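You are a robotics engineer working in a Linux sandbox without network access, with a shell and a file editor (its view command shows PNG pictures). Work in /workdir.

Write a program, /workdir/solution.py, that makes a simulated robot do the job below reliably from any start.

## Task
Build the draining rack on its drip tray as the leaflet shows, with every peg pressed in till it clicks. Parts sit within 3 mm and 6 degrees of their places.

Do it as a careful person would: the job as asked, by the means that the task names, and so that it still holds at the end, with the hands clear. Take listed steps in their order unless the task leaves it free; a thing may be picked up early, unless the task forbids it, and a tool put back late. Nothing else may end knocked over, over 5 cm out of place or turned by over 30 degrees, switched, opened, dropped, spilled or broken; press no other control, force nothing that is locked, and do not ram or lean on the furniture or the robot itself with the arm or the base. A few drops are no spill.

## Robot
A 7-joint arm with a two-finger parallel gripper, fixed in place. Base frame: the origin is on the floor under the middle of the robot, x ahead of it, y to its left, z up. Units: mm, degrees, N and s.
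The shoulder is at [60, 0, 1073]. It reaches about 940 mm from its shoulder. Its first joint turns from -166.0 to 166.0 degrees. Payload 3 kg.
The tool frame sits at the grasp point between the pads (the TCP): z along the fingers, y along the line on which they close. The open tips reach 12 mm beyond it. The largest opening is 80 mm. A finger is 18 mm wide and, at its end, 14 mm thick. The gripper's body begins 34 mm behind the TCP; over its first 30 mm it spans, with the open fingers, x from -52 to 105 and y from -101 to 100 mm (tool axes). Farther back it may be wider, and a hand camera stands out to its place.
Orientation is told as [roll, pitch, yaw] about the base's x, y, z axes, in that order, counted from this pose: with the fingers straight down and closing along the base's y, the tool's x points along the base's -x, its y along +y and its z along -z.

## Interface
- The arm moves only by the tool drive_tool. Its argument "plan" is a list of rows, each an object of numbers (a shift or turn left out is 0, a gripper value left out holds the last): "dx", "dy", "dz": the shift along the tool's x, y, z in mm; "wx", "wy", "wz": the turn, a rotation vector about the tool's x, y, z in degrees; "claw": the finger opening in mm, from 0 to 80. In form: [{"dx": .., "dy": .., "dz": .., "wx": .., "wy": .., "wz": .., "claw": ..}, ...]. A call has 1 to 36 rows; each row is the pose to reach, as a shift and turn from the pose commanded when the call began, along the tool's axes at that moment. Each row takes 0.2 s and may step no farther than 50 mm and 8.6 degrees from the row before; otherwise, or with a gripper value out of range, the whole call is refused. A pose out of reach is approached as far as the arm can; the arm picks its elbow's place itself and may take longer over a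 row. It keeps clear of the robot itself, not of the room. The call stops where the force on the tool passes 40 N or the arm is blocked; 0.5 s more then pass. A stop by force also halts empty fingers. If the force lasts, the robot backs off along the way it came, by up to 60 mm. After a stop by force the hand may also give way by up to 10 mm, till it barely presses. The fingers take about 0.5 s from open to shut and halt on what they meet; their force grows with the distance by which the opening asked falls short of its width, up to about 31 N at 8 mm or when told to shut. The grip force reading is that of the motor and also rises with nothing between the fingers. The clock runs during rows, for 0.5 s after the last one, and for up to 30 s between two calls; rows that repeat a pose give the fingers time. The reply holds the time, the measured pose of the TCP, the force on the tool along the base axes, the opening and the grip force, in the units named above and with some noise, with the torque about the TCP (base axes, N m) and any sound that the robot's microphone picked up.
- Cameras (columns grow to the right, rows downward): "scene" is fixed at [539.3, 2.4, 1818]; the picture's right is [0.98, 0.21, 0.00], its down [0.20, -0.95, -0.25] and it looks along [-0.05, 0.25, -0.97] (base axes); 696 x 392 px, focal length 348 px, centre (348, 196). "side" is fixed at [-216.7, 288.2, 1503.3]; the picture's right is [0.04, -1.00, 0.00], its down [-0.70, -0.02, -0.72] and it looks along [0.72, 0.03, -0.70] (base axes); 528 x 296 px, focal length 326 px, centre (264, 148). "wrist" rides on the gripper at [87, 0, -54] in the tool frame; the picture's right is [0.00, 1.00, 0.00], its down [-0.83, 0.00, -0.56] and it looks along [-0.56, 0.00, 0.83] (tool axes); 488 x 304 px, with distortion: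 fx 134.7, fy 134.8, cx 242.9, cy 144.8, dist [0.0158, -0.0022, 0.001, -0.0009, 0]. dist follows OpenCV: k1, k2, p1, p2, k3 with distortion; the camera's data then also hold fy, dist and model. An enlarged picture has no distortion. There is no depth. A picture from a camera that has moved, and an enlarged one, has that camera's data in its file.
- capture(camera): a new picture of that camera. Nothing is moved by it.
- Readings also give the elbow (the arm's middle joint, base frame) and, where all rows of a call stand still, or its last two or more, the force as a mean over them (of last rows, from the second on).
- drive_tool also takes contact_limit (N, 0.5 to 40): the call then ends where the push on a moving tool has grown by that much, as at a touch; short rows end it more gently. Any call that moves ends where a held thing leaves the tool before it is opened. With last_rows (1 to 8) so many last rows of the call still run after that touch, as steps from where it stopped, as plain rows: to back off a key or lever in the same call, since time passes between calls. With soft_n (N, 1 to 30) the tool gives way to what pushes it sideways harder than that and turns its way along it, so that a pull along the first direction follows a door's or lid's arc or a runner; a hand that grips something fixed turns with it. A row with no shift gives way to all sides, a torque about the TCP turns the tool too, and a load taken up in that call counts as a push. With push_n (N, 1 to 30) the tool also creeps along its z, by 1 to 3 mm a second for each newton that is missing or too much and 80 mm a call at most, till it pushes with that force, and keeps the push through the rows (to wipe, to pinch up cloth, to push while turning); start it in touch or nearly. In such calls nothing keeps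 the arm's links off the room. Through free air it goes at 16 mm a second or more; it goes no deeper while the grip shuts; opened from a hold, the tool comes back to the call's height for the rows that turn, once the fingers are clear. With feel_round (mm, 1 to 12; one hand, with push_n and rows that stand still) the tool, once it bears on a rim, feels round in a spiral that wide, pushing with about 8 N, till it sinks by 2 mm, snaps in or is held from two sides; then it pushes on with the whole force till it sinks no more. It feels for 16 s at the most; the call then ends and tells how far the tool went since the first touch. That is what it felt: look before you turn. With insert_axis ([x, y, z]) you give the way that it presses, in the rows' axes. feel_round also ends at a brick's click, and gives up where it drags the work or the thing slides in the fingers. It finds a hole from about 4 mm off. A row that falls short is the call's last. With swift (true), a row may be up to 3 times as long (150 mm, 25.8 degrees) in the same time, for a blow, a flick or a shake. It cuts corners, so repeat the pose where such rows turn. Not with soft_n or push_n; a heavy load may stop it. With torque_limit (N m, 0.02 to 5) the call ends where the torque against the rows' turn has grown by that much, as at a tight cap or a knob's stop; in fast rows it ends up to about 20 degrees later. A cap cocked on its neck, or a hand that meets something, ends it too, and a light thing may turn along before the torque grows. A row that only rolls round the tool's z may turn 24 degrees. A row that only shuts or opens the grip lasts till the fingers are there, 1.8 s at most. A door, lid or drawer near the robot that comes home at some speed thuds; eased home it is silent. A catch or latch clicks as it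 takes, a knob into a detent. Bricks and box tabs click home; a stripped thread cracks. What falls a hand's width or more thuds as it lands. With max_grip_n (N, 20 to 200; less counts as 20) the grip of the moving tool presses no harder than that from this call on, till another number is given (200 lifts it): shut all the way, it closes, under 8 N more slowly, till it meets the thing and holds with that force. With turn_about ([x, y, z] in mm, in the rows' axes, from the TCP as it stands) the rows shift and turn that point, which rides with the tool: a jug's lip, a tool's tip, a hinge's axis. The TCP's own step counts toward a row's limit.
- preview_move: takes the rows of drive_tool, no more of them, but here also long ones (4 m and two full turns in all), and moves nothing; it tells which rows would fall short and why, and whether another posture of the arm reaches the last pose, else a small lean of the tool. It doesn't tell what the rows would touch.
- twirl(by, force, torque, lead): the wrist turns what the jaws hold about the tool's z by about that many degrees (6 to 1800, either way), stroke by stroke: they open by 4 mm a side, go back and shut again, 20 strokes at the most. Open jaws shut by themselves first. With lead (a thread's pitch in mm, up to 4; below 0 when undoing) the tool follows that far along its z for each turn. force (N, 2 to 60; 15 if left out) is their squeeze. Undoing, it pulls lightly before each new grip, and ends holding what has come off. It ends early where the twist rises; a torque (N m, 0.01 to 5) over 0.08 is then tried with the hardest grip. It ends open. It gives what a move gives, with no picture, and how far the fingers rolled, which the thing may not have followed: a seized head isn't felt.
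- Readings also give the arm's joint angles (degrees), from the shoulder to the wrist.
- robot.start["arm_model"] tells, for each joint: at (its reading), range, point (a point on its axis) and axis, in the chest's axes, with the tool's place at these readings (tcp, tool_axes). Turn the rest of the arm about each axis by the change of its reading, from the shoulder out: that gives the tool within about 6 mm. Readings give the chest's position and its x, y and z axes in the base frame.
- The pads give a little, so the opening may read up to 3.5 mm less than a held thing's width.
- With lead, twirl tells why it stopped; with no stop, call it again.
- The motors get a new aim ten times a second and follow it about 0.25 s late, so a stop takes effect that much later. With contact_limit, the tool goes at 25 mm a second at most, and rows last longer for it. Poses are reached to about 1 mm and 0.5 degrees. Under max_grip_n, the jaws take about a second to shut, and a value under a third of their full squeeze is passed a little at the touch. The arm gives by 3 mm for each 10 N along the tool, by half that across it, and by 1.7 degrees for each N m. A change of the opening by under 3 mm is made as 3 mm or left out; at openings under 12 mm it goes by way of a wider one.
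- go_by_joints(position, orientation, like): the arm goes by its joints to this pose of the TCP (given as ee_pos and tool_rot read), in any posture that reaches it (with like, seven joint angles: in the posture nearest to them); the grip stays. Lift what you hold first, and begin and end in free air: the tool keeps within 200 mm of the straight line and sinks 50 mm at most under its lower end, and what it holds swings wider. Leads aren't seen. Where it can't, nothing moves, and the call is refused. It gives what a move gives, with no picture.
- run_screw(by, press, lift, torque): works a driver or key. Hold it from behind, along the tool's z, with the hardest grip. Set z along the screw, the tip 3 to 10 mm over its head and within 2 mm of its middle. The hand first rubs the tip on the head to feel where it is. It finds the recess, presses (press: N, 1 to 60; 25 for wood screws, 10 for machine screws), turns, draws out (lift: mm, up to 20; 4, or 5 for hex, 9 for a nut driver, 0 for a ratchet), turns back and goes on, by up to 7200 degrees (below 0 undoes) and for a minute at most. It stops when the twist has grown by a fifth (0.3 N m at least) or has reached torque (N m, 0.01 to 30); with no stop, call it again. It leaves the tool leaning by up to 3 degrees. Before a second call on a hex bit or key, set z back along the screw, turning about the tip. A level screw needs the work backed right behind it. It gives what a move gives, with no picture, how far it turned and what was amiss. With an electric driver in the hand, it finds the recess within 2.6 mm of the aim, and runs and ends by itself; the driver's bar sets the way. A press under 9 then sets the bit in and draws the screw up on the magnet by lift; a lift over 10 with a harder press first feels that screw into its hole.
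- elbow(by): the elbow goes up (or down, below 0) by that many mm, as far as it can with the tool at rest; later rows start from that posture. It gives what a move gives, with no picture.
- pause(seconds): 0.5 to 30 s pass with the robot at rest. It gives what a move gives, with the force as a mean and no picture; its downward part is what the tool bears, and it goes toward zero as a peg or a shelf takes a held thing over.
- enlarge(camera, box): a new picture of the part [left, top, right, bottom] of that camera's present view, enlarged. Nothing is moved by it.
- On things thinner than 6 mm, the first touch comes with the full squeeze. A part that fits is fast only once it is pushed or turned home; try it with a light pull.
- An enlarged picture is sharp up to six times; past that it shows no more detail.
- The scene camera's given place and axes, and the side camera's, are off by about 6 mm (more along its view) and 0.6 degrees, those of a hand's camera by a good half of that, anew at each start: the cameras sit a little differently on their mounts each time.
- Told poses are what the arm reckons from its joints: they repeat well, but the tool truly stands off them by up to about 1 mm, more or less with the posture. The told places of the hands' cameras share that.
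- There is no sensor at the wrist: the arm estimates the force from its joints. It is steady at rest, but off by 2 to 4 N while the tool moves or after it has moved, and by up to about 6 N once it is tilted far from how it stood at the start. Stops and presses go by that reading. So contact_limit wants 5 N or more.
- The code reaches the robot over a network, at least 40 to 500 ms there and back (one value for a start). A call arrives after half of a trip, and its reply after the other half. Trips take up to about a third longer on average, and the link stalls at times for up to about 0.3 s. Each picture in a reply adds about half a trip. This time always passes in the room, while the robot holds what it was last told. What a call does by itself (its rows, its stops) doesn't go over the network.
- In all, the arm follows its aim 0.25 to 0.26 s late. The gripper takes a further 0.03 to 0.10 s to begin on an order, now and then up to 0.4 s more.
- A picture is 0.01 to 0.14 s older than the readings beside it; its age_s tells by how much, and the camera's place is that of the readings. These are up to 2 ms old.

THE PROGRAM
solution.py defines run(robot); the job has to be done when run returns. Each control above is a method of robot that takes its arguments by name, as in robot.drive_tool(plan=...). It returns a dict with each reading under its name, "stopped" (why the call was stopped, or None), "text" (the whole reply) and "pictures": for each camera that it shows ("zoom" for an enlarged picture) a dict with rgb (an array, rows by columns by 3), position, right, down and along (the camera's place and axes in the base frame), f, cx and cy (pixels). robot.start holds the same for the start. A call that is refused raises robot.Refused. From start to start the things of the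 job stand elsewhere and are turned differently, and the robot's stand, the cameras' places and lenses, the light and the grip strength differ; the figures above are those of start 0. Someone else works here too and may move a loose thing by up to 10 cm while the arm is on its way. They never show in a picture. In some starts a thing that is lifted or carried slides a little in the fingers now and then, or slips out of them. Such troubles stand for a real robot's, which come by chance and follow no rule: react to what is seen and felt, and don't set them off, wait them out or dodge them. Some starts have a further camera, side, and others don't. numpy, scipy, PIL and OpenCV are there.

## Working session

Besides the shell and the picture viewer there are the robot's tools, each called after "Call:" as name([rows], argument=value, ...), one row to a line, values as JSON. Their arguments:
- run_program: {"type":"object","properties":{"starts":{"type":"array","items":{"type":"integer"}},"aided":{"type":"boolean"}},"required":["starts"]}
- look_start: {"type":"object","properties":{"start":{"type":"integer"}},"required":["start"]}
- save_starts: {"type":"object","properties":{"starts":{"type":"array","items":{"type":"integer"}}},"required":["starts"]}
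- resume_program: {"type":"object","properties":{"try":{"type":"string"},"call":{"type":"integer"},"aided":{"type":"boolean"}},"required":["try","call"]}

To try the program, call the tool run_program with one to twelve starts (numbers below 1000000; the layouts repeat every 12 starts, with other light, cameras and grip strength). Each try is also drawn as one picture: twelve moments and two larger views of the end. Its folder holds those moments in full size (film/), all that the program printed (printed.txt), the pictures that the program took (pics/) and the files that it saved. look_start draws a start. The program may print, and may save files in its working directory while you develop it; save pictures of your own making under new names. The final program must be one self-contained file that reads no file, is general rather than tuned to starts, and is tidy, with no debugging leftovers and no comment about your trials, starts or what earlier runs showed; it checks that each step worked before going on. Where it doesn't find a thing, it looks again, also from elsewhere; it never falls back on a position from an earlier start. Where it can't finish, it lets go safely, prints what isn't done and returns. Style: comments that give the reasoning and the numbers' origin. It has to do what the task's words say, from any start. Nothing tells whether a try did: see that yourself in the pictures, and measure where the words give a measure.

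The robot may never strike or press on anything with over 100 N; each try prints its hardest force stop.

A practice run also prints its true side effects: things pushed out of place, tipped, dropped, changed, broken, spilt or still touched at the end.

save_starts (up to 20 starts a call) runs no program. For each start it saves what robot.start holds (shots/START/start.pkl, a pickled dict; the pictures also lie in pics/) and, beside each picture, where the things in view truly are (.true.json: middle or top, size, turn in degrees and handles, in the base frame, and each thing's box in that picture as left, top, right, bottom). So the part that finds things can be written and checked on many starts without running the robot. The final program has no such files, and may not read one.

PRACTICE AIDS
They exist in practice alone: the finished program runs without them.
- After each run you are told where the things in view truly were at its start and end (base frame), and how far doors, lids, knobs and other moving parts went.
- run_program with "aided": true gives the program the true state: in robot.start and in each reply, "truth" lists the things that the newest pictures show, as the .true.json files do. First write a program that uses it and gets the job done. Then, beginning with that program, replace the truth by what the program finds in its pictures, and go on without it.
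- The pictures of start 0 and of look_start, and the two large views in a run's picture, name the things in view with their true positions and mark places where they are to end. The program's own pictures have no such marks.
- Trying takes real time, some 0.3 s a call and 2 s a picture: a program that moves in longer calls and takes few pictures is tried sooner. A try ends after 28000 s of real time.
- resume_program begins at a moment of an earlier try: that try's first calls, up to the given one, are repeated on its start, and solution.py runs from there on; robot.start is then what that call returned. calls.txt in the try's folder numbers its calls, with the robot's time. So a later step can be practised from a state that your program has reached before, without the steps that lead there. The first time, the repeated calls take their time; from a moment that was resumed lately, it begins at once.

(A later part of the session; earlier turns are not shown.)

```bash
cd /workdir && cat src/p5_job.py
```

```text
# ------------------------------------------------------------------------------------------------ job

@dataclass(eq=False)
class Part:
    kind: Kind
    pose: np.ndarray
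    seat: np.ndarray = None  # set once it has been put in its place
    strayed: bool = False    # it fell or was moved, so a peg may have changed ends


class Job:
    BENCH_Z = 750  # about the height of the bench; the tray's own is then measured
    # An empty hand travels this high over the tray: above the tallest part, even one that was moved.
    SAFE_HEIGHT = 165
    # Shifts away from the robot, the smallest first, for a pose in free air that is too far or too near.
    DETOURS = np.array(sorted(range(-400, 201, 20), key=abs))

    def __init__(self, robot):
        self.robot, self.arm = robot, Arm(robot)
        self.camera = Camera()
        self.lens = robot.start["pictures"]["wrist"]
        self.eye = inv(self.arm.pose) @ View(self.lens, self.camera).told  # in the tool's frame
        self.tray, self.parts = None, []
        self.load = None  # the held part and its pose in the tool's frame
        self.rng = np.random.default_rng(0)

    def others(self, part):
        return [other for other in self.parts if other is not part]

    def room(self, without=None):
        return HeightMap(self.tray, self.others(without))

    # ---- moving and looking

    def travel(self, goal, claw=None):
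        """Up, across and down: as low as is safe with a part, so that one that slips doesn't fall far."""
        arm = self.arm
        height = 0
        if self.tray is not None:
            openings = np.linspace(arm.width, arm.width if claw is None else claw, 3)
            points = [HAND.skin(12), *both_fingers(FINGER.skin(7), openings)]
            if self.load:
                points.append(apply(self.load[1], self.load[0].kind.shape.skin(8)))
            else:
                height = self.tray[2, 3] + self.SAFE_HEIGHT
            way = np.vstack([arm.aim[None], arm.path(goal, 12, 4)])
            room = self.room(self.load and self.load[0])
            height = max(height, np.max(way[:, 2, 3] + 15 - room.clearance(way, np.vstack(points), 20)))
        (*rise, top), (*descent, over) = self.climb(arm.aim, height), self.climb(goal, height)
        for via in (*rise, top)[1:]:
            arm.go(via)
        arm.go(over, claw)
        for via in descent[::-1]:
            arm.go(via)

    def climb(self, T, height):
        """The way from T straight up to this height. If that is out of reach, it bends after 100 mm."""
        if height < T[2, 3] + 1:
            return [T]
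        top = raised(T, height - T[2, 3])
        if height < T[2, 3] + 100 or np.isfinite(self.arm.solve(top[None])[1][0]):
            return [T, top]
        outward = about(Z, self.arm.bearing(top[:3, 3]))[:3, 0]
        return [T, raised(T, 100), self.arm.eased(pose(np.outer(self.DETOURS, outward)) @ top)]

    def shoot(self, points=None, zoom=4):
        """A wrist picture from where the hand is: of all that it sees, or closed in on these points."""
        size = np.array(self.lens["rgb"].shape[1::-1])
        middle, share = size / 2, 1
        if points is not None:
            seen = apply(inv(self.arm.pose @ self.eye), points)
            pixels = (self.lens["cx"], self.lens["cy"]) + self.lens["f"] * seen[:, :2] / np.maximum(seen[:, 2:], 10)
            low, high = np.clip(pixels.min(0) - 14, 0, size), np.clip(pixels.max(0) + 14, 0, size)
            share = np.clip(np.max((high - low) / size), 1 / zoom, 1)
            middle = np.clip((low + high) / 2, share * size / 2, size - share * size / 2)
        box = np.r_[middle - share * size / 2, middle + share * size / 2]
        reply = self.arm.listen(self.robot.enlarge(camera="wrist", box=[int(round(edge)) for edge in box]))
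        return View(reply["pictures"]["zoom"], self.camera, self.arm.pose, self.arm.width)

    def hover(self, point, height, ahead=0, aside=0, yaw=0, lean=0, claw=80):
        """Takes the hand over a point, the camera on the robot's side; or as near to that as it can."""
        bearing = self.arm.bearing(point)
        shifts = self.DETOURS
        offsets = np.c_[ahead + shifts, np.full(len(shifts), aside), height + np.maximum(-shifts, 0) / 3]
        poses = pose(point, bearing * Z) @ pose(offsets, yaw * Z) @ about(Y, -lean) @ DOWN
        if self.tray is not None:
            poses = self.over_all(raised(poses, np.maximum(self.tray[2, 3] + self.SAFE_HEIGHT - poses[:, 2, 3], 0)), claw)
        self.travel(self.arm.eased(poses), claw)

    def over_all(self, poses, opening):
        """The poses, raised where need be so that the hand stays 30 mm clear of all that is known."""
        hand = np.vstack([HAND.skin(12), both_fingers(FINGER.skin(7), opening)])
        return raised(poses, np.maximum(30 - self.room().clearance(poses, hand, 30), 0))

    def look(self, part, T, yaw=0):
        """Two close views, 110 mm apart, of a part that is thought to be at T."""
        corners = apply(T, np.vstack(part.kind.shape.pieces))
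        top = np.r_[T[:2, 3], corners[:, 2].max()]
        offsets = corners - top
        radii = norm(offsets[:, :2], axis=1)
        facing = about(Z, self.arm.bearing(top))[:3, :3]
        # Views from along a lying part would tell little of its height: they are taken across it.
        across = np.cross(Z, offsets[radii.argmax()]) / radii.max() if radii.max() > 35 else facing[:, 1]
        nearer = 1 if (self.arm.pose[:3, 3] - top) @ across > 0 else -1
        views = []
        for side in (nearer, -nearer):
            ahead, aside, _ = 55 * side * across @ facing
            self.hover(top, 85 + 0.7 * radii.max(), ahead, aside, yaw)
            views.append(self.shoot(corners))
            views[-1].cover(self.others(part))
        return views

    # ---- finding things

    def find_tray(self):
        """Finds the tray from the ceiling, then from above it, and calibrates the wrist camera on it."""
        arm, middle = self.arm, np.array([[np.mean(TRAY_AREA[0]), 0, 0]])
        for swivel in (0, -70, 70):  # the arm may hide too much: then it swings aside
            if swivel:
                aside = about(Z, arm.bearing(arm.pose[:3, 3]) + swivel)
                self.travel(pose(arm.shoulder) @ aside @ pose((400, 0, 50)) @ DOWN)
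            size = self.robot.start["pictures"]["scene"]["rgb"].shape
            view = View(self.robot.enlarge(camera="scene", box=[0, 0, size[1], size[0]])["pictures"]["zoom"], Camera())
            axis = view.pose[:3, 2]
            centre = view.pose[:3, 3] + axis * (self.BENCH_Z - view.pose[2, 3]) / axis[2]
            likeness, rough = match_tray(view, centre, 600, 8, (330, 130), range(0, 360, 5), [self.BENCH_Z])
            if likeness < 0.45:
                continue
            centre = apply(rough, middle)[0]
            self.hover(centre, 300, ahead=-40)
            wide = self.shoot()
            yaws = turn_of(rough)[2] + np.add.outer((0, 180), range(-8, 9, 2)).ravel()
            likeness, tray = match_tray(wide, centre, 130, 3, (40, 40), yaws, self.BENCH_Z + np.arange(-48, 49, 8))
            if likeness < 0.65:
                continue
            self.tray = tray
            # Views from different distances, sides and leans tell the camera's errors from the tray's place.
            centre, corners = apply(tray, middle)[0], apply(tray, np.vstack(FITTINGS.pieces))
            views, pad_views = [self.shoot(corners)], []
            for height, ahead, yaw, lean in ((200, -70, 0, 25), (200, -20, 80, 0), (200, -20, -80, 0), (180, 30, 0, -22)):
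                self.hover(centre, height, ahead, yaw=yaw, lean=lean)
                views.append(self.shoot(corners))
            for opening in (30, 70):  # leaning back, the camera has the white tray behind the pads
                self.hover(tray[:3, 3], 130, ahead=-45, lean=-22, claw=opening)
                pad_views.append(self.shoot(apply(arm.pose, both_fingers(FINGER.skin(7), opening))))
            self.camera.white = tray_white(views, tray)
            self.tray, match = calibrate(views, pad_views, tray)
            if match.support > 0.7:
                return
            self.tray, self.camera.mount = None, pose()
        raise Trouble("the tray was not found")

    def survey(self, spots, yaw=0):
        """Wide views from high over these places in the tray's frame."""
        views = []
        for spot in apply(self.tray, np.array(spots, float)):
            self.hover(spot, 290, ahead=-50, yaw=yaw)
            views.append(self.shoot(apply(pose(spot, self.arm.bearing(spot) * Z),
                                          block((-200, 230), (-280, 280), (0,)))))
        return views

    def survey_bench(self, again=False):
        along = np.arange(-420, 600, 190) + 95 * again
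        if norm(self.arm.pose[:3, 3] - apply(self.tray, 600 * X[None])) < 600:
            along = along[::-1]
        return self.survey([(u, 40 if again else -30, 0) for u in along], yaw=40 * again)

    def confirm(self, part, guess):
        """Looks closely where the part may be, and takes its pose from that if it is there."""
        room, views = self.room(part), self.look(part, guess)
        T, match = measure(views, part.kind, guess, room)
        if 0.55 < match.support < 0.76:  # in doubt: glare and shadows fall differently from another side
            views += self.look(part, T, yaw=60)
            T, match = max((measure(views, part.kind, start, room) for start in (guess, T)),
                           key=lambda item: item[1].support)
        twin = any(other.kind is part.kind and norm((other.pose - T)[:3, 3]) < 10 for other in self.others(part))
        if twin or not is_there(views, part.kind.shape, T, match):
            return False
        known = part.pose is not None and norm((T - part.pose)[:3, 3]) < 25 and angle(T[:3, 2], part.pose[:3, 2]) < 45
        part.pose = T
        if part.kind is PEG and not known:
            self.tell_ends(part)
        return True

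    def tell_ends(self, peg):
        """Looks at both ends of a peg that has fallen, from 45 degrees above: the crisper one is its foot."""
        peg.strayed = True
        if abs(peg.pose[2, 2]) > 0.9:  # one that still stands is taken to be the right way up
            peg.pose = peg.pose @ UPSIDE_DOWN if peg.pose[2, 2] < 0 else peg.pose
            return
        axis, scores = peg.pose[:3, 2], []
        bearing = self.arm.bearing(peg.pose[:3, 3])
        yaw = (np.degrees(np.arctan2(axis[1], axis[0])) - bearing) % 180 - 90  # the hand's length along the peg
        for end in (-1, 1):
            eye = peg.pose[:3, 3] + 140 * end * axis * (1, 1, 0)
            above = pose(eye + 55 * Z, (bearing + yaw) * Z) @ pose(60 * X) @ DOWN
            self.travel(self.arm.eased(self.over_all(pose(np.outer(self.DETOURS, about(Z, bearing)[:3, 0])) @ above, 80)), 80)
            view = self.shoot(apply(peg.pose, 40 * end * Z[None]), zoom=6)
            view.cover(self.others(peg))
            T, match = fit_pose([view], PEG.shape, peg.pose, freedom(peg.pose, (0.7, 0.7, 0.7), (0.5, 0.5, 0)), (2, 1))
            scores.append(crispness(view, T))
        if scores[1] > scores[0]:
            peg.pose = peg.pose @ UPSIDE_DOWN

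    def search(self, part, views, near=None):
        for view in views:
            view.cover(self.others(part))
        found = candidates(views, part.kind, self.room(part), near)
        return any(self.confirm(part, T) for T, score in found[:3] if score > 0.3)

    def locate(self, part):
        """Finds a part afresh: where it was last, then round there, then all over the bench, twice."""
        if self.confirm(part, part.pose):
            return
        last = part.pose[:3, 3]
        spot = apply(inv(self.tray), last[None])[0] * (1, 1, 0)
        if not (self.search(part, self.survey([spot - 80 * X, spot + 80 * X]), last)
                or self.search(part, self.survey_bench()) or self.search(part, self.survey_bench(again=True))):
            raise Trouble("it was not found")

    def find_parts(self):
        """Pegs are looked for in their holder when their turn comes; all other parts lie anywhere."""
        for kind, rows, half in ((PEG, HOLDER_PLATE_V, 40), (TALL_PEG, [HOLDER_TALL_V], 65)):
            self.parts += [Part(kind, self.tray @ pose((u, v, BOARD_Z + half))) for v in rows for u in HOLDER_U]
        missing = [POT, DIVIDER, RAIL, RAIL, BEARER, BEARER]
        for again in (False, True):
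            views = self.survey_bench(again)
            for kind in list(missing):
                part = Part(kind, None)
                if self.search(part, views):
                    self.parts.append(part)
                    missing.remove(kind)
            if not missing:
                return
        raise Trouble("not found: " + ", ".join(kind.name for kind in missing))

    def notice_changes(self, part):
        """Loose parts nearby that are no longer where they were are found again, so as not to hit them."""
        view = self.shoot()
        for other in self.others(part):
            if other.seat is None and not other.kind.clicks and norm((other.pose - part.pose)[:3, 3]) < 330:
                view.cover(self.others(other))
                T, match = fit_pose([view], other.kind.shape, other.pose, np.diag((2.0, 2, 0, 0, 0, 1)), (4, 3))
                if match.length > 25 and match.support < 0.45:
                    self.locate(other)

    # ---- handling

    def take(self, part, plan):
        arm, shape, room = self.arm, part.kind.shape, self.room(part)
        run_up = Planner(arm, room).run_up(plan.pick, plan.opening)
        start = pose(run_up) @ plan.pick
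        # A last look, with the finger tips clear of the part: it may have been moved meanwhile.
        above = raised(start, max(0, apply(part.pose, shape.skin(8))[:, 2].max() + 25 - start[2, 3]))
        self.travel(above, plan.opening)
        view = self.shoot(apply(part.pose, shape.skin(8)))
        view.cover(self.others(part))
        T, match = fit_pose([view], shape, part.pose, np.diag((2.0, 2, 0.3, 0.3, 0.3, 1)))
        if match.length > 40 and (match.support < 0.5 or norm((T - part.pose)[:3, 3]) > 4):
            raise Trouble("it is no longer where it was")
        if above[2, 3] > start[2, 3] + 1 and arm.slide((start - arm.aim)[:3, 3], 10):
            raise Trouble("the hand met something")
        arm.settle(start)
        if arm.slide(-run_up, 10) and norm((arm.pose - plan.pick)[:3, 3]) > 3:
            arm.slide(run_up / 2)
            raise Trouble("the fingers met something")
        if room.lift(plan.pick, both_fingers(FINGER.skin(7), plan.opening)) < 1.5 and not arm.state["stopped"]:
            arm.slide(-3 * Z, 6, stride=1)  # a thin part that lies flat needs the tips right down on the bench
        arm.grip(0)
        if not plan.width - 3.5 < arm.width < plan.width + 2:  # the pads give by up to 3.5
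            arm.grip(plan.opening)
            raise Trouble("the fingers did not close on it as they should")
        offset = (inv(arm.pose) @ plan.pick)[:3, 3] * (1, 0, 1)  # across the pads it has been centred
        arm.holding, self.load = True, (part, pose(offset) @ plan.in_hand)

    def check_hold(self):
        """Sees how the part truly sits in the fingers."""
        part, in_hand = self.load
        expected = self.arm.pose @ in_hand
        view = self.shoot(apply(expected, part.kind.shape.skin(8)))
        view.cover()
        T, match = measure_hold(view, part.kind, expected)
        self.load = part, inv(view.tool) @ T
        return view

    def tool_for(self, target):
        """The tool's pose for having the held part at the target."""
        part, in_hand = self.load
        tool = target @ inv(in_hand)
        if np.isinf(Planner(self.arm, self.room(part)).rate(raised(tool, 2)[None], np.array([self.arm.width + 6]))[0]):
            raise Trouble("it has slid too far in the fingers")
        return tool

    def line_up(self, target, height):
        """Carries the part to so high above a pose. Gives the tool's pose for having it there."""
        self.arm.slide(25 * Z)  # slowly out of whatever it stands in; the holder is 20 deep
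        self.travel(raised(target @ inv(self.load[1]), height + 20))
        self.check_hold()
        tool = self.tool_for(target)
        if norm(turn_of(tool @ inv(self.arm.pose))) > 5:
            self.travel(raised(tool, height + 20))
        self.arm.settle(raised(tool, height))
        return tool

    def let_go(self, opening):
        arm, (part, in_hand) = self.arm, self.load
        if arm.push > 6:  # the arm gives by 0.3 mm for each newton, and would spring down
            arm.slide(0.3 * (arm.push - 3) * Z)
        part.pose, self.load = arm.pose @ in_hand, None
        arm.grip(opening)
        arm.slide(Planner(arm, self.room(part)).run_up(arm.pose, opening))

    def put_down(self, target):
        """Stands or lays the part on the board, lowering it till it touches."""
        self.line_up(target, 10)
        self.arm.slide(-18 * Z, 6, stride=3)
        self.let_go(min(80, self.arm.width + 24))

    def lower(self, tool, limit, stride=5):
        """Lowers the hand toward this pose till it touches. Tells how far above the pose it stopped."""
        self.arm.slide((tool[2, 3] - 4 - self.arm.aim[2, 3]) * Z, limit, stride)
        return self.arm.pose[2, 3] - tool[2, 3]

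    def set_in(self, seat):
        """Lowers a part that fits loosely into its seat, feeling for the way in if it meets an edge."""
        arm, entry = self.arm, self.load[0].kind.entry
        for _ in range(3):
            tool = self.line_up(seat, entry + 7)
            proud = self.lower(tool, 8)
            if proud > 3:
                arm.drive([pose()] * 5, push_n=10, feel_round=6, insert_axis=(-arm.pose[2, :3]).tolist())
                proud = self.lower(tool, 10) if arm.push < 5 else arm.pose[2, 3] - tool[2, 3]
            if proud < 3:
                return self.let_go(min(80, arm.width + Planner.RELEASE))
            arm.slide(max(0, entry - 15 - proud) * Z)
        raise Trouble("it would not go in")

    def find_hole(self, seat, carrier):
        """Lowers a peg into its hole, where it meets resistance 5 mm short of its seat.

        Its chamfer finds the hole from 1.5 off. Feeling round would tilt it in the fingers, so after a
        miss the aim is put right by a picture. carrier is the shape and pose of what has the hole.
        """
        arm, part = self.arm, self.load[0]
        entry = part.kind.entry
        tool = self.line_up(seat, entry + 4)
        for attempt in range(8):
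            # A stop comes 0.25 s late: at 1.5 mm a row, that adds only 6 N.
            proud = self.lower(tool, 10, stride=1.5)
            if proud > entry - 6:
                view = self.check_hold()
                proud = (arm.pose @ self.load[1] - seat)[2, 3]
            if proud < 2.5 and part.kind is PEG and part.strayed and not arm.clicked:
                self.load = part, self.load[1] @ UPSIDE_DOWN
                raise Trouble("it met no catch, so it is upside down")
            if proud < entry - 6:
                return
            held, aim = measure_miss(view, part.kind, arm.pose @ self.load[1], seat, carrier)
            self.load = part, inv(arm.pose) @ held
            arm.slide(4 * Z)
            scatter = self.rng.normal(0, 0.25 * max(0, attempt - 1), 3) * (1, 1, 0)
            tool = self.tool_for(pose(scatter) @ aim)
            arm.settle(raised(tool, entry + 4))
        raise Trouble("its hole was not found")

    def press_in(self, seat, carrier):
        """Puts the held peg in its hole and presses it home. Tells whether the hold was fit for pressing."""
        arm, (part, in_hand) = self.arm, self.load
        foot = apply(inv(seat) @ part.pose, np.array([[0, 0, part.kind.shape.lowest(UPRIGHT)]]))[0]
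        proud = foot[2] - part.kind.shape.lowest(UPRIGHT)
        if norm(foot[:2]) < 4 and proud < part.kind.entry - 3:
            arm.go(raised(seat, max(proud, 5)) @ inv(in_hand))  # it stands in its hole already, maybe askew
        else:
            self.find_hole(seat, carrier)
        straight = angle(arm.pose[:3, 2], -Z) < Planner.PRESS_LEAN
        # It clicks at about 15 N. Steps of 3 mm add 10 N at most, and push straighter than push_n does.
        for _ in range(10 * straight):
            if arm.clicked or arm.push > 24:
                break
            arm.slide(-3 * Z)
        self.let_go(arm.width + Planner.RELEASE)
        if straight and not arm.clicked:
            raise Trouble("it did not click")

    def is_seated(self, part, seat):
        """Whether the part is seen, from any of three sides, within the task's 3 mm and 6 degrees of its seat."""
        shape = DIVIDER_TOP if part.kind is DIVIDER else part.kind.shape
        for yaw in (0, 60, -60):
            views = self.look(part, seat, yaw)
            # Pictures tell height least well: it counts as seated unless a freer fit is clearly better.
            T, match = fit_pose(views, shape, seat, np.diag((1.5, 1.5, 0.1, 0.4, 0.4, 1)), (2.5, 1.5, 1))
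            high, high_match = fit_pose(views, shape, raised(seat, 3), np.diag((1.5, 1.5, 3, 2, 2, 1)))
            if high_match.support > match.support + 0.08:
                T, match = high, high_match
            if is_there(views, shape, T, match):
                part.pose = T
                if norm((T - seat)[:3, 3]) < 3 and angle(T[:3, 2], Z) < 5:
                    return True
        return False

    def free_hand(self):
        """After trouble: puts a held part down on the nearest free spot, or else right where it is."""
        if self.load and self.arm.holding:
            part, in_hand = self.load
            part.pose = self.arm.pose @ in_hand
            try:
                self.put_down(Planner(self.arm, self.room(part)).parking(part, in_hand, self.arm.width))
            except Trouble:
                if self.arm.holding:
                    self.arm.slide((self.tray[2, 3] + TABLE_Z - self.arm.pose[2, 3]) * Z, 6, stride=2)
                    self.let_go(min(80, self.arm.width + 24))
        if self.load:  # it fell, somewhere under the hand
            part, in_hand = self.load
            T = self.arm.pose @ in_hand
            part.pose, self.load = raised(T, -self.room(part).lift(T, part.kind.shape.skin(8))), None

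    def make_way(self, part, seat):
        """Puts aside a loose part that keeps the hand from this one."""
        loose = [other for other in self.others(part) if other.seat is None]
        for other in sorted(loose, key=lambda other: norm((other.pose - part.pose)[:3, 3]))[:4]:
            rest = [third for third in self.others(part) if third is not other]
            if Planner(self.arm, HeightMap(self.tray, rest)).plan(part, seat) is None:
                continue
            self.locate(other)
            planner = Planner(self.arm, self.room(other))
            stops, costs = planner.stopovers(other.kind, self.tray[:3, 3], avoid=part.pose[:3, 3])
            plan = planner.plan(other, stops[costs.argmin()]) if len(stops) else None
            if plan:
                self.take(other, plan)
                return self.put_down(plan.target)
        raise Trouble("there is no way to take it")

    def fit(self, part, seat, carrier):
        """Brings one part into its seat, by way of other poses if need be, and makes sure that it is there."""
        failures = 0
        for _ in range(14):
            try:
                self.locate(part)
                self.notice_changes(part)
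                plan = Planner(self.arm, self.room(part)).plan(part, seat, self.rng if failures > 1 else None)
                if plan is None:
                    self.make_way(part, seat)
                    continue
                self.take(part, plan)
                if not plan.final:
                    self.put_down(plan.target)
                    continue
                self.arm.clicked = False
                if part.kind.clicks:
                    self.press_in(plan.target, carrier)
                    if not self.arm.clicked:
                        continue
                    part.pose = plan.target
                else:
                    self.set_in(plan.target)
                    if not self.is_seated(part, plan.target):
                        raise Trouble("it is not seen in its place")
                part.seat = plan.target
                return
            except Trouble as trouble:
                print(f"{part.kind.name}: {trouble}")
                self.free_hand()
                failures += 1
                if failures == 6:
                    break
        raise Trouble(f"a {part.kind.name} could not be fitted")

    def place(self, kind, seat, carrier=None):
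        """Fits the next part of a kind: upright ones first, which leaves room to turn the others over."""
        loose = [part for part in self.parts if part.kind is kind and part.seat is None]
        part = min(loose, key=lambda part: part.pose[2, 2] < 0.9)
        self.fit(part, seat, carrier)
        return part

    def build(self):
        """The leaflet's steps. Each seat is reckoned from the measured pose of what carries it."""
        self.find_tray()
        self.find_parts()
        tray = self.tray

        def level(part):
            return pose(part.pose[:3, 3], turn_of(part.pose)[2] * Z)

        for u in (SEAT_U, -SEAT_U):
            self.place(BEARER, tray @ pose((u, 0, 13), 90 * Z))
        rails = [self.place(RAIL, tray @ pose((0, v, 25))) for v in (NOTCH_V, -NOTCH_V)]
        for rail in rails:
            for u in HOLES:
                self.place(PEG, level(rail) @ pose((u, 0, 38)), (RAIL.shape, level(rail)))
        pot = self.place(POT, tray @ pose((*RING, 45)))
        self.place(DIVIDER, pose((*pot.pose[:2, 3], tray[2, 3] + 58), turn_of(tray)))
        for socket in SOCKETS:
            self.place(TALL_PEG, tray @ pose((*socket, 65)), (FITTINGS, tray))


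def run(robot):
    job = Job(robot)
    try:
        job.build()
        print("The rack is built.")
    except (Trouble, robot.Refused) as trouble:
        print(f"Stopped: {trouble}")
    try:
        job.free_hand()
        job.hover(job.tray[:3, 3], 300, ahead=-150)
    except (Trouble, robot.Refused) as trouble:
        print(f"Stopped: {trouble}")
```

```bash
cd /workdir && cat src/p3_plan.py dev/tail.py dev/odd.py
```

```text
# ---------------------------------------------------------------------------------------------- room

class HeightMap:
    """The highest point over each 2 mm cell of the bench, in the tray's frame.

    What is clear of this map at some pose is clear straight above it too, so the hand always comes
    from above and leaves upward.
    """

    CELL, ORIGIN, SIZE = 2, np.array([-900, -500]), (950, 550)

    def __init__(self, tray, parts):
        self.tray, self.to_tray = tray, inv(tray)
        ticks = [o + self.CELL * np.arange(n) for o, n in zip(self.ORIGIN, self.SIZE)]
        u, v = np.meshgrid(*ticks, indexing="ij")
        heights = np.full(self.SIZE, TABLE_Z, np.float32)
        heights[self.within(u, v, BOARD_AREA)] = BOARD_Z
        heights[self.within(u, v, TRAY_AREA)] = RIM_Z
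        heights[self.within(u, v, TRAY_AREA, -8)] = 0
        things = [(FITTINGS, tray), (HOLDER, tray)] + [(part.kind.shape, part.pose) for part in parts]
        for shape, T in things:
            points = apply(self.to_tray @ T, shape.skin(1.5))
            np.maximum.at(heights, self.cells(points), points[:, 2])
        self.solid = heights
        # The leaflet leans back by about 50 degrees, somewhere behind the tray: a ramp keeps the hand off.
        ramp = np.minimum(TABLE_Z + (v - 160) * np.tan(np.radians(55)), 330)
        behind = self.within(u, v, ((-450, 260), (160, 600)))
        self.maps = {0: np.where(behind, np.maximum(heights, ramp), heights).astype(np.float32)}

    @staticmethod
    def within(u, v, area, margin=0):
        (u0, u1), (v0, v1) = area
        return (u >= u0 - margin) & (u <= u1 + margin) & (v >= v0 - margin) & (v <= v1 + margin)

    def cells(self, points):
        return tuple(np.clip((points[..., k] - self.ORIGIN[k]) / self.CELL + 0.5, 0, self.SIZE[k] - 1).astype(int)
                     for k in (0, 1))

    def top(self, points, margin):
        """The greatest height within margin of points in the tray's frame (margin below 0: the least)."""
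        if margin not in self.maps:
            size = 2 * (abs(margin) // self.CELL) + 1
            disc = cv2.getStructuringElement(cv2.MORPH_ELLIPSE, (size, size))
            self.maps[margin] = (cv2.dilate if margin > 0 else cv2.erode)(self.maps[0], disc)
        return self.maps[margin][self.cells(points)]

    def lift(self, T, points):
        """How far points that ride on the poses T stay above what is truly under them."""
        points = apply(self.to_tray @ T, points)
        return (points[..., 2] - self.solid[self.cells(points)]).min(-1)

    def clearance(self, T, points, margin):
        """How far points that ride on the poses T stay above whatever lies within margin of them."""
        points = apply((self.to_tray @ T).astype(np.float32), points.astype(np.float32))
        return (points[..., 2] - self.top(points, margin)).min(-1)


# ------------------------------------------------------------------------------------------ planning

@dataclass
class Plan:
    pick: np.ndarray     # the tool where it takes the part
    opening: float       # of the fingers on their way down
    width: float         # of the part between them
    in_hand: np.ndarray  # the part in the tool's frame
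    target: np.ndarray   # where the part goes
    final: bool          # whether that is its seat


class Planner:
    """Chooses how to hold a part, and where to put it down in between if no one hold does the job.

    Costs are rough grades: 0 is ideal, and putting a part down once more costs REGRIP.
    """

    REGRIP = 5
    RELEASE = 10     # the fingers open by this much to let go
    MOST_LEAN = 78   # of the tool from straight down; beyond that the wrist comes too near the bench
    PRESS_LEAN = 45  # at more of a lean a peg is only stood in its hole, and then gripped anew from above

    def __init__(self, arm, room):
        self.arm, self.room = arm, room

    def rate(self, tools, openings):
        """The cost of having the tool at each of these poses, with the fingers at these openings."""
        room = self.room
        fingers = both_fingers(FINGER.skin(7), openings)
        cost = np.where(room.clearance(tools, fingers, 2) > 0.5, 0.0, np.inf)
        ok = np.isfinite(cost)
        cost[ok] += np.where(room.clearance(tools[ok], HAND.skin(12), 6) > 2, 0, np.inf)
        ok = np.isfinite(cost)
        if not ok.any():
            return cost
        tools = tools[ok]
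        _, strain, pivots = self.arm.solve(tools)
        reached = np.isfinite(strain)
        if reached.any():  # the hand also has to get away again: back along itself, then up
            away = raised(tools[reached] @ pose(-30 * Z), 100)
            strain[reached] = np.maximum(strain[reached], self.arm.solve(away)[1])
        # Forearm and wrist are about 60 thick in radius, round the line from the elbow to the flange.
        links = np.stack([(pivots[:, 3] + pivots[:, 4]) / 2, pivots[:, 4], apply(tools, -207 * Z[None])[:, 0]], 1)
        strain[room.clearance(pose(), links, 60) < 75] = np.inf
        tight = (room.clearance(tools, fingers[ok], 6) < 2.5) * 0.5 + (room.clearance(tools, HAND.skin(12), 12) < 6) * 1.5
        lean = angle(tools[:, :3, 2], -Z)
        cost[ok] = strain + tight + (lean / 30) ** 2 + 2 * (lean > 65)
        return cost

    def grade(self, kind, places, spare, misfit=3):
        """For the part at each place and each hold: the best symmetry's cost, its index and the tool's pose.

        The fingers always close along a level line; the pads turn a part that is askew by up to misfit.
        """
        grips, widths, _ = kind.grips
        tools = places[:, None, None] @ grips
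        closing = tools[..., :3, 1]
        askew = np.degrees(np.arcsin(np.clip(abs(closing[..., 2]), 0, 1)))
        usable = (askew < misfit) & (angle(tools[..., :3, 2], -Z) < self.MOST_LEAN)
        level = closing[usable] * (1, 1, 0)
        turns = swing(closing[usable], level / norm(level, axis=1, keepdims=True))
        tools[usable] = nudged(tools[usable], np.c_[np.zeros_like(turns), turns])
        openings = np.broadcast_to(np.minimum(widths + spare, 80)[:, None], usable.shape)
        cost = np.full(usable.shape, np.inf)
        for chunk in np.array_split(np.argwhere(usable), usable.sum() // 2000 + 1):
            at = tuple(chunk.T)
            cost[at] = self.rate(tools[at], openings[at]) + askew[at] / 15
        # Of equal ways, take the one with the camera on the robot's side: the wrist turns least.
        outward = tools[..., :3, 3] - self.arm.shoulder
        cost += 0.1 * (1 + np.sum(tools[..., :2, 0] * outward[..., :2], -1) / norm(outward[..., :2], axis=-1))
        best = cost.argmin(2)
        return cost.min(2), best, np.take_along_axis(tools, best[..., None, None, None], 2)[:, :, 0]

    def stopovers(self, kind, near, avoid=None):
        """Poses in which the part could be put down on a free, flat piece of the board, and their costs."""
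        room = self.room
        (u0, u1), (v0, v1) = BOARD_AREA
        spots = np.array([(u, v, BOARD_Z) for u in range(u0, u1, 15) for v in range(v0, v1, 15)], float)
        reach = norm(apply(room.tray, spots)[:, :2] - self.arm.shoulder[:2], axis=1)
        crowded = sum(np.clip(room.top(spots, margin) - RIM_Z, 0, 60) / 60 for margin in (40, 70, 110))
        cost = crowded + abs(reach - 580) / 150 + norm(apply(room.tray, spots) - near, axis=1) / 500
        if avoid is not None:
            cost += 5 * (norm(apply(room.tray, spots) - avoid, axis=1) < 300)
        places, costs = [], []
        for rest, rest_cost in kind.rests:
            if rest_cost is None:
                continue
            for yaw in (0,) if kind.is_round and rest[2, 2] > 0.9 else range(0, 360, 45):
                turned = about(Z, yaw) @ rest
                skin = apply(turned, kind.shape.skin(8))
                feet = spots[:, None] + skin[skin[:, 2] < skin[:, 2].min() + 25]
                flat = (room.top(feet, 24).max(1) <= BOARD_Z) & (room.top(feet, -10).min(1) >= BOARD_Z)
                if flat.any():
                    best = np.where(flat, cost, np.inf).argmin()
                    places.append(room.tray @ pose(spots[best] - kind.shape.lowest(turned) * Z) @ turned)
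                    costs.append(self.REGRIP + rest_cost + cost[best] / 2)
        return np.array(places), np.array(costs)

    def parking(self, part, in_hand, width):
        """Where a part can be put down as it is held now."""
        stops, costs = self.stopovers(part.kind, part.pose[:3, 3])
        if len(stops):
            places = (stops[:, None] @ part.kind.symmetries).reshape(-1, 4, 4)
            tools = places @ inv(in_hand)
            costs = np.repeat(costs, len(part.kind.symmetries))
            costs[(abs(tools[:, 2, 1]) > 0.1) | (angle(tools[:, :3, 2], -Z) > self.MOST_LEAN + 5)] = np.inf
            ok = np.isfinite(costs)
            costs[ok] += self.rate(tools[ok], np.full(ok.sum(), min(80, width + 24)))
            if np.isfinite(costs.min()):
                return places[costs.argmin()]
        raise Trouble("there is no place to put it down")

    def run_up(self, tool, opening):
        """From where the tool comes to this pose, as a shift: back along itself if that is free, else up."""
        back = -30 * tool[:3, 2]
        poses = pose(np.outer((0.33, 0.67, 1), back)) @ tool
        free = (self.room.clearance(poses, HAND.skin(12), 6).min() > 2
                and self.room.clearance(poses, both_fingers(FINGER.skin(7), opening), 2).min() > 0.5)
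        return back if free else 30 * Z

    def plan(self, part, seat, rng=None):
        """The next handling of the part, or None. With rng, good holds are shuffled, to get another one."""
        kind = part.kind
        grips, widths, hold_cost = kind.grips
        if rng is not None:
            hold_cost = hold_cost + rng.uniform(0, 1.5, len(hold_cost))
        # Open wide where there is room, as that forgives an error in the part's place.
        spares = (24, 10)
        T = part.pose
        if kind.is_round:  # count its turns from a level line: across the arm's reach, or across itself
            level = np.cross(Z, T[:3, 3] - self.arm.shoulder if abs(T[2, 2]) > 0.995 else T[:3, 2])
            level = np.cross(np.cross(T[:3, 2], level), T[:3, 2])
            level /= norm(level)
            T = frame([np.cross(level, T[:3, 2]), level, T[:3, 2]], T[:3, 3])
        graded = [self.grade(kind, T[None], spare, misfit=25) for spare in spares]
        pick_costs = np.array([g[0][0] + penalty for g, penalty in zip(graded, (0, 0.7))])
        pick_cost = pick_costs.min(0)

        places = seat[None]
        cost, symmetry, tools = self.grade(kind, places, self.RELEASE)
        lean = angle(tools[..., :3, 2], -Z)
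        # Seating wants a straight, firm hold.
        cost += np.where(kind.clicks & (lean > self.PRESS_LEAN), self.REGRIP - 1, 2 * (lean / 30) ** 2 + hold_cost)
        onward = cost  # for each place and hold: the cost from putting the part down there to the end
        if np.min(pick_cost + hold_cost + onward) > self.REGRIP + 2:
            stops, stop_costs = self.stopovers(kind, part.pose[:3, 3])
            if len(stops):
                stop_cost, stop_symmetry, _ = self.grade(kind, stops, spares[0])
                for _ in range(3):  # a bar on its side may need three: into the open, on end, upright
                    remaining = (stop_cost + hold_cost + onward.min(0)).min(1)
                    onward = np.vstack([cost, stop_cost + (stop_costs + remaining)[:, None]])
                places, symmetry = np.vstack([places, stops]), np.vstack([symmetry, stop_symmetry])
        total = pick_cost + hold_cost + onward
        if not np.isfinite(total.min()):
            return None
        place, hold = np.unravel_index(total.argmin(), total.shape)
        choice = pick_costs[:, hold].argmin()
        return Plan(pick=graded[choice][2][0, hold], opening=min(widths[hold] + spares[choice], 80),
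                    width=widths[hold], in_hand=inv(grips[hold, symmetry[place, hold]]),
                    target=places[place], final=place == 0)


# ======== development tail: logs what the program does (not part of the final program) ========
import pickle as _pk, time as _tm, traceback as _tb, functools as _ft
np.set_printoptions(precision=1, suppress=True, linewidth=200)
_L = {'f': None, 'job': None, 'n': 0, 'truth': None, 'views': [], 'calls': 0}
def _log(*a): print('%3d %5.0f' % (_L['calls'], _L['job'].arm.state['clock']), *a, file=_L['f'], flush=True)
def _loc(T):
    tr = _L['job'].tray
    T = T if tr is None else inv(tr) @ T
    return '%s up%s' % (T[:3, 3], T[2, :3].round(2).tolist())
_NAMES = {'bearer': 'short bearer', 'rail': 'peg rail', 'plate peg': 'plate peg', 'tall peg': 'tall glass peg', 'pot': 'cutlery pot', 'divider': 'cutlery divider'}
def _err(kind, T):
    c = [t for t in _L['truth'] or [] if t['name'] == _NAMES[kind.name]]
    if not c: return ''
    t = min(c, key=lambda t: norm(T[:3, 3] - t['centre']))
    return 'ERR%s tilt %.0f/%.0f' % (T[:3, 3] - t['centre'], angle(T[:3, 2], Z), t['tilt'])
def _draw(views, shape, T, tag):
    ims = []
    for v in views:
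        im = v.rgb.astype(np.uint8).copy(); Tc = inv(v.pose) @ T
        for q in v.project(apply(Tc, outline(v, shape, Tc)[0])): im[int(q[1] + .5), int(q[0] + .5)] = (255, 0, 255)
        ims.append(im)
    _L['n'] += 1; name = 'v%03d_%s' % (_L['n'], tag.replace(' ', ''))
    cv2.imwrite(name + '.jpg', np.hstack(ims)[..., ::-1], [1, 92]); return name
class _Robot:
    def __init__(s, r): s._r = r; s.start = r.start; s.Refused = r.Refused
    def __getattr__(s, k):
        f = getattr(s._r, k)
        def g(**kw):
            r = f(**kw); _L['calls'] += 1
            if r.get('truth') is not None: _L['truth'] = r['truth']
            _L.setdefault('joints', []).append(r.get('joint angles'))
            if k == 'enlarge': _L['views'].append((_L['calls'], r['pictures']['zoom'], _L['job'].arm.pose, _L['job'].arm.width))
            if k == 'drive_tool':
                x = [l[:110] for l in r['text'].split('\n') if l.split(':')[0] not in ('clock','ee_pos','tool_rot','wrist_force','moment','width','grasp_force','joint angles','elbow','chest position','chest axes',"joints allow a turn about the tool's z of",'truth','mean force','stops so far')]
                x = ['TOUCH' if 'changed by as much' in l else l for l in x]
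                if x or abs(r['wrist_force'][2]) > 6: _log('      ', [o for o in kw if o != 'plan'], 'z', r['ee_pos'][2], 'F', r['wrist_force'], 'w', r['width'], x)
            return r
        return g
def _wrap(owner, name, after):
    f = owner[name] if isinstance(owner, dict) else getattr(owner, name)
    @_ft.wraps(f)
    def g(*a, **k):
        r = f(*a, **k); after(r, *a); return r
    if isinstance(owner, dict): owner[name] = g
    else: setattr(owner, name, g)
def _there(r, views, shape, T, m):
    kind = [k for k in (BEARER, RAIL, PEG, TALL_PEG, POT, DIVIDER) if k.shape is shape or k is DIVIDER][0]
    _log('  see', kind.name, r, _loc(T), 's%.2f d%.2f n%d c%.2f' % (m.support, m.detail, m.length, contrast(views, shape, T, T[None], 1.5)[0]), _err(kind, T), _draw(views, shape, T, kind.name))
_wrap(globals(), 'is_there', _there)
_wrap(globals(), 'match_tray', lambda r, *a: _log('match %.2f' % r[0], r[1][:3, 3], turn_of(r[1])))
_wrap(globals(), 'calibrate', lambda r, v, *a: _log('calib', r[0][:3, 3], '%.2f s%.2f' % (turn_of(r[0])[2], r[1].support), v[0].camera.mount[:3, 3], turn_of(v[0].camera.mount), v[0].camera.white))
_wrap(globals(), 'candidates', lambda r, v, kind, *a: _log('cands', kind.name, [('%.2f' % s, (inv(_L['job'].tray) @ T)[:3, 3].round().astype(int).tolist()) for T, s in r[:4]]))
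_wrap(Planner, 'plan', lambda r, s, part, *a: _log('PLAN none') if r is None else _log('PLAN', part.kind.name, 'lean %.0f>%.0f' % (angle(r.pick[:3, 2], -Z), angle((r.target @ inv(r.in_hand))[:3, 2], -Z)), 'grip', inv(r.in_hand)[:3, 3], 'open', r.opening, 'FINAL' if r.final else 'VIA', _loc(r.target)))
_last = {}
_L['rec'] = []
_wrap(Job, 'shoot', lambda r, *a: setattr(r, 'call', _L['calls']))
def _rec(what):
    def f(r, views, kind, *a):
        _L['rec'].append(dict(what=what, calls=[v.call for v in views], kind=kind.name, guess=a[0] if what == 'measure' else None,
            parts=[(p.kind.name, p.pose) for p in _L['job'].parts], truth=[t for t in _L['truth'] or [] if t['name'] == _NAMES[kind.name]]))
    return f
_wrap(globals(), 'measure', _rec('measure')); _wrap(globals(), 'candidates', _rec('candidates'))
_fp = fit_pose
def fit_pose(views, shape, *a, **k):
    r = _fp(views, shape, *a, **k); _last['views'] = views; _last.setdefault('s', []).append('%.2f' % r[1].support); return r
_wrap(globals(), 'measure_hold', lambda r, *a: _last.update(m=r[1]))
_ch = Job.check_hold
def _check_hold(s):
    before = s.load[1]; _last['s'] = []; v = _ch(s); m = _last['m']; part, now = s.load; T = s.arm.pose @ now
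    _L['rec'].append(dict(what='hold', calls=[v.call], kind=part.kind.name, guess=s.arm.pose @ before, truth=[t for t in _L['truth'] or [] if t['name'] == _NAMES[part.kind.name]]))
    _log('  hold', 'd', (now - before)[:3, 3], turn_of(now @ inv(before)), 's%.2f d%.2f fits%d' % (m.support, m.detail, len(_last['s']) - 9), 'n', m.length, 'w', s.arm.width, _err(part.kind, T), 'EXP' + _err(part.kind, s.arm.pose @ before)[3:], _draw(_last['views'], part.kind.shape, T, 'hold')); return v
Job.check_hold = _check_hold
_wrap(globals(), 'measure_miss', lambda r, v, kind, held, seat, c: _log('  MISS foot-hole', (r[0] @ (0, 0, kind.shape.lowest(UPRIGHT), 1) - r[1] @ (0, 0, kind.shape.lowest(UPRIGHT), 1))[:3], 'tilt %.1f' % angle(r[0][:3, 2], Z), 'seat d', (r[1] - seat)[:3, 3], _err(kind, r[0]), _draw([v], kind.shape, r[0], 'miss')))
def _crisp(r, v, T):
    _L['rec'].append(dict(what='end', calls=[v.call], guess=T)); _log('  END? %.2f' % r, _draw([v], PEG.shape, T, 'end'))
_wrap(globals(), 'crispness', _crisp)
_ti = Trouble.__init__
def _trouble(s, *a):
    _ti(s, *a); _log('TROUBLE', a, _loc(_L['job'].arm.pose), _L['job'].arm.state['joint angles'], _last.get('s', [])[-1:])
Trouble.__init__ = _trouble
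_ji = Job.__init__
def _job_init(s, r): _ji(s, r); _L['job'] = s
Job.__init__ = _job_init
_run = run
def run(robot):
    _L['f'] = open('log.txt', 'w'); t = _tm.time()
    try: _run(_Robot(robot))
    except Exception: _log(_tb.format_exc()); raise
    finally:
        j = _L['job']; _log('END real %.0f s, cpu %.0f s' % (_tm.time() - t, _tm.process_time()))
        _pk.dump(dict(joints=_L['joints'], rec=_L['rec'], views=_L['views'], tray=j.tray, mount=j.camera.mount, white=j.camera.white, parts=[(p.kind.name, p.pose) for p in j.parts]), open('dump.pkl', 'wb'))
import sys,re,glob
for d in sorted(sum([glob.glob('/workdir/runs/'+a) for a in sys.argv[1:]],[])):
    print('==',d.split('/')[-1]); plan=''
    for l in open(d+'/log.txt'):
        l=l.rstrip(); l=re.sub(r' +',' ',l)
        if 'PLAN' in l: plan=l
        show='TROUBLE' in l or 'Traceback' in l or 'thud' in l or 'left the tool' in l or 'END real' in l or 'MISS' in l or 'END?' in l or 'PLAN none' in l
        if ' hold d' in l:
            m=re.search(r'EXP\[(.*?)\] tilt (\d+)/(\d+)',l)
            e=re.search(r'ERR\[(.*?)\]',l)
            show='fits1 ' not in l or (m and (max(abs(float(x)) for x in m[1].split())>2.2 or abs(int(m[2])-int(m[3]))>1))
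            if show: l=l+'  <'+' '.join(plan.split()[3:8])+'>'
        if show: print(re.sub(r"up\[.*",'',l)[:110] if 'TROUBLE' in l else l[:210])
```

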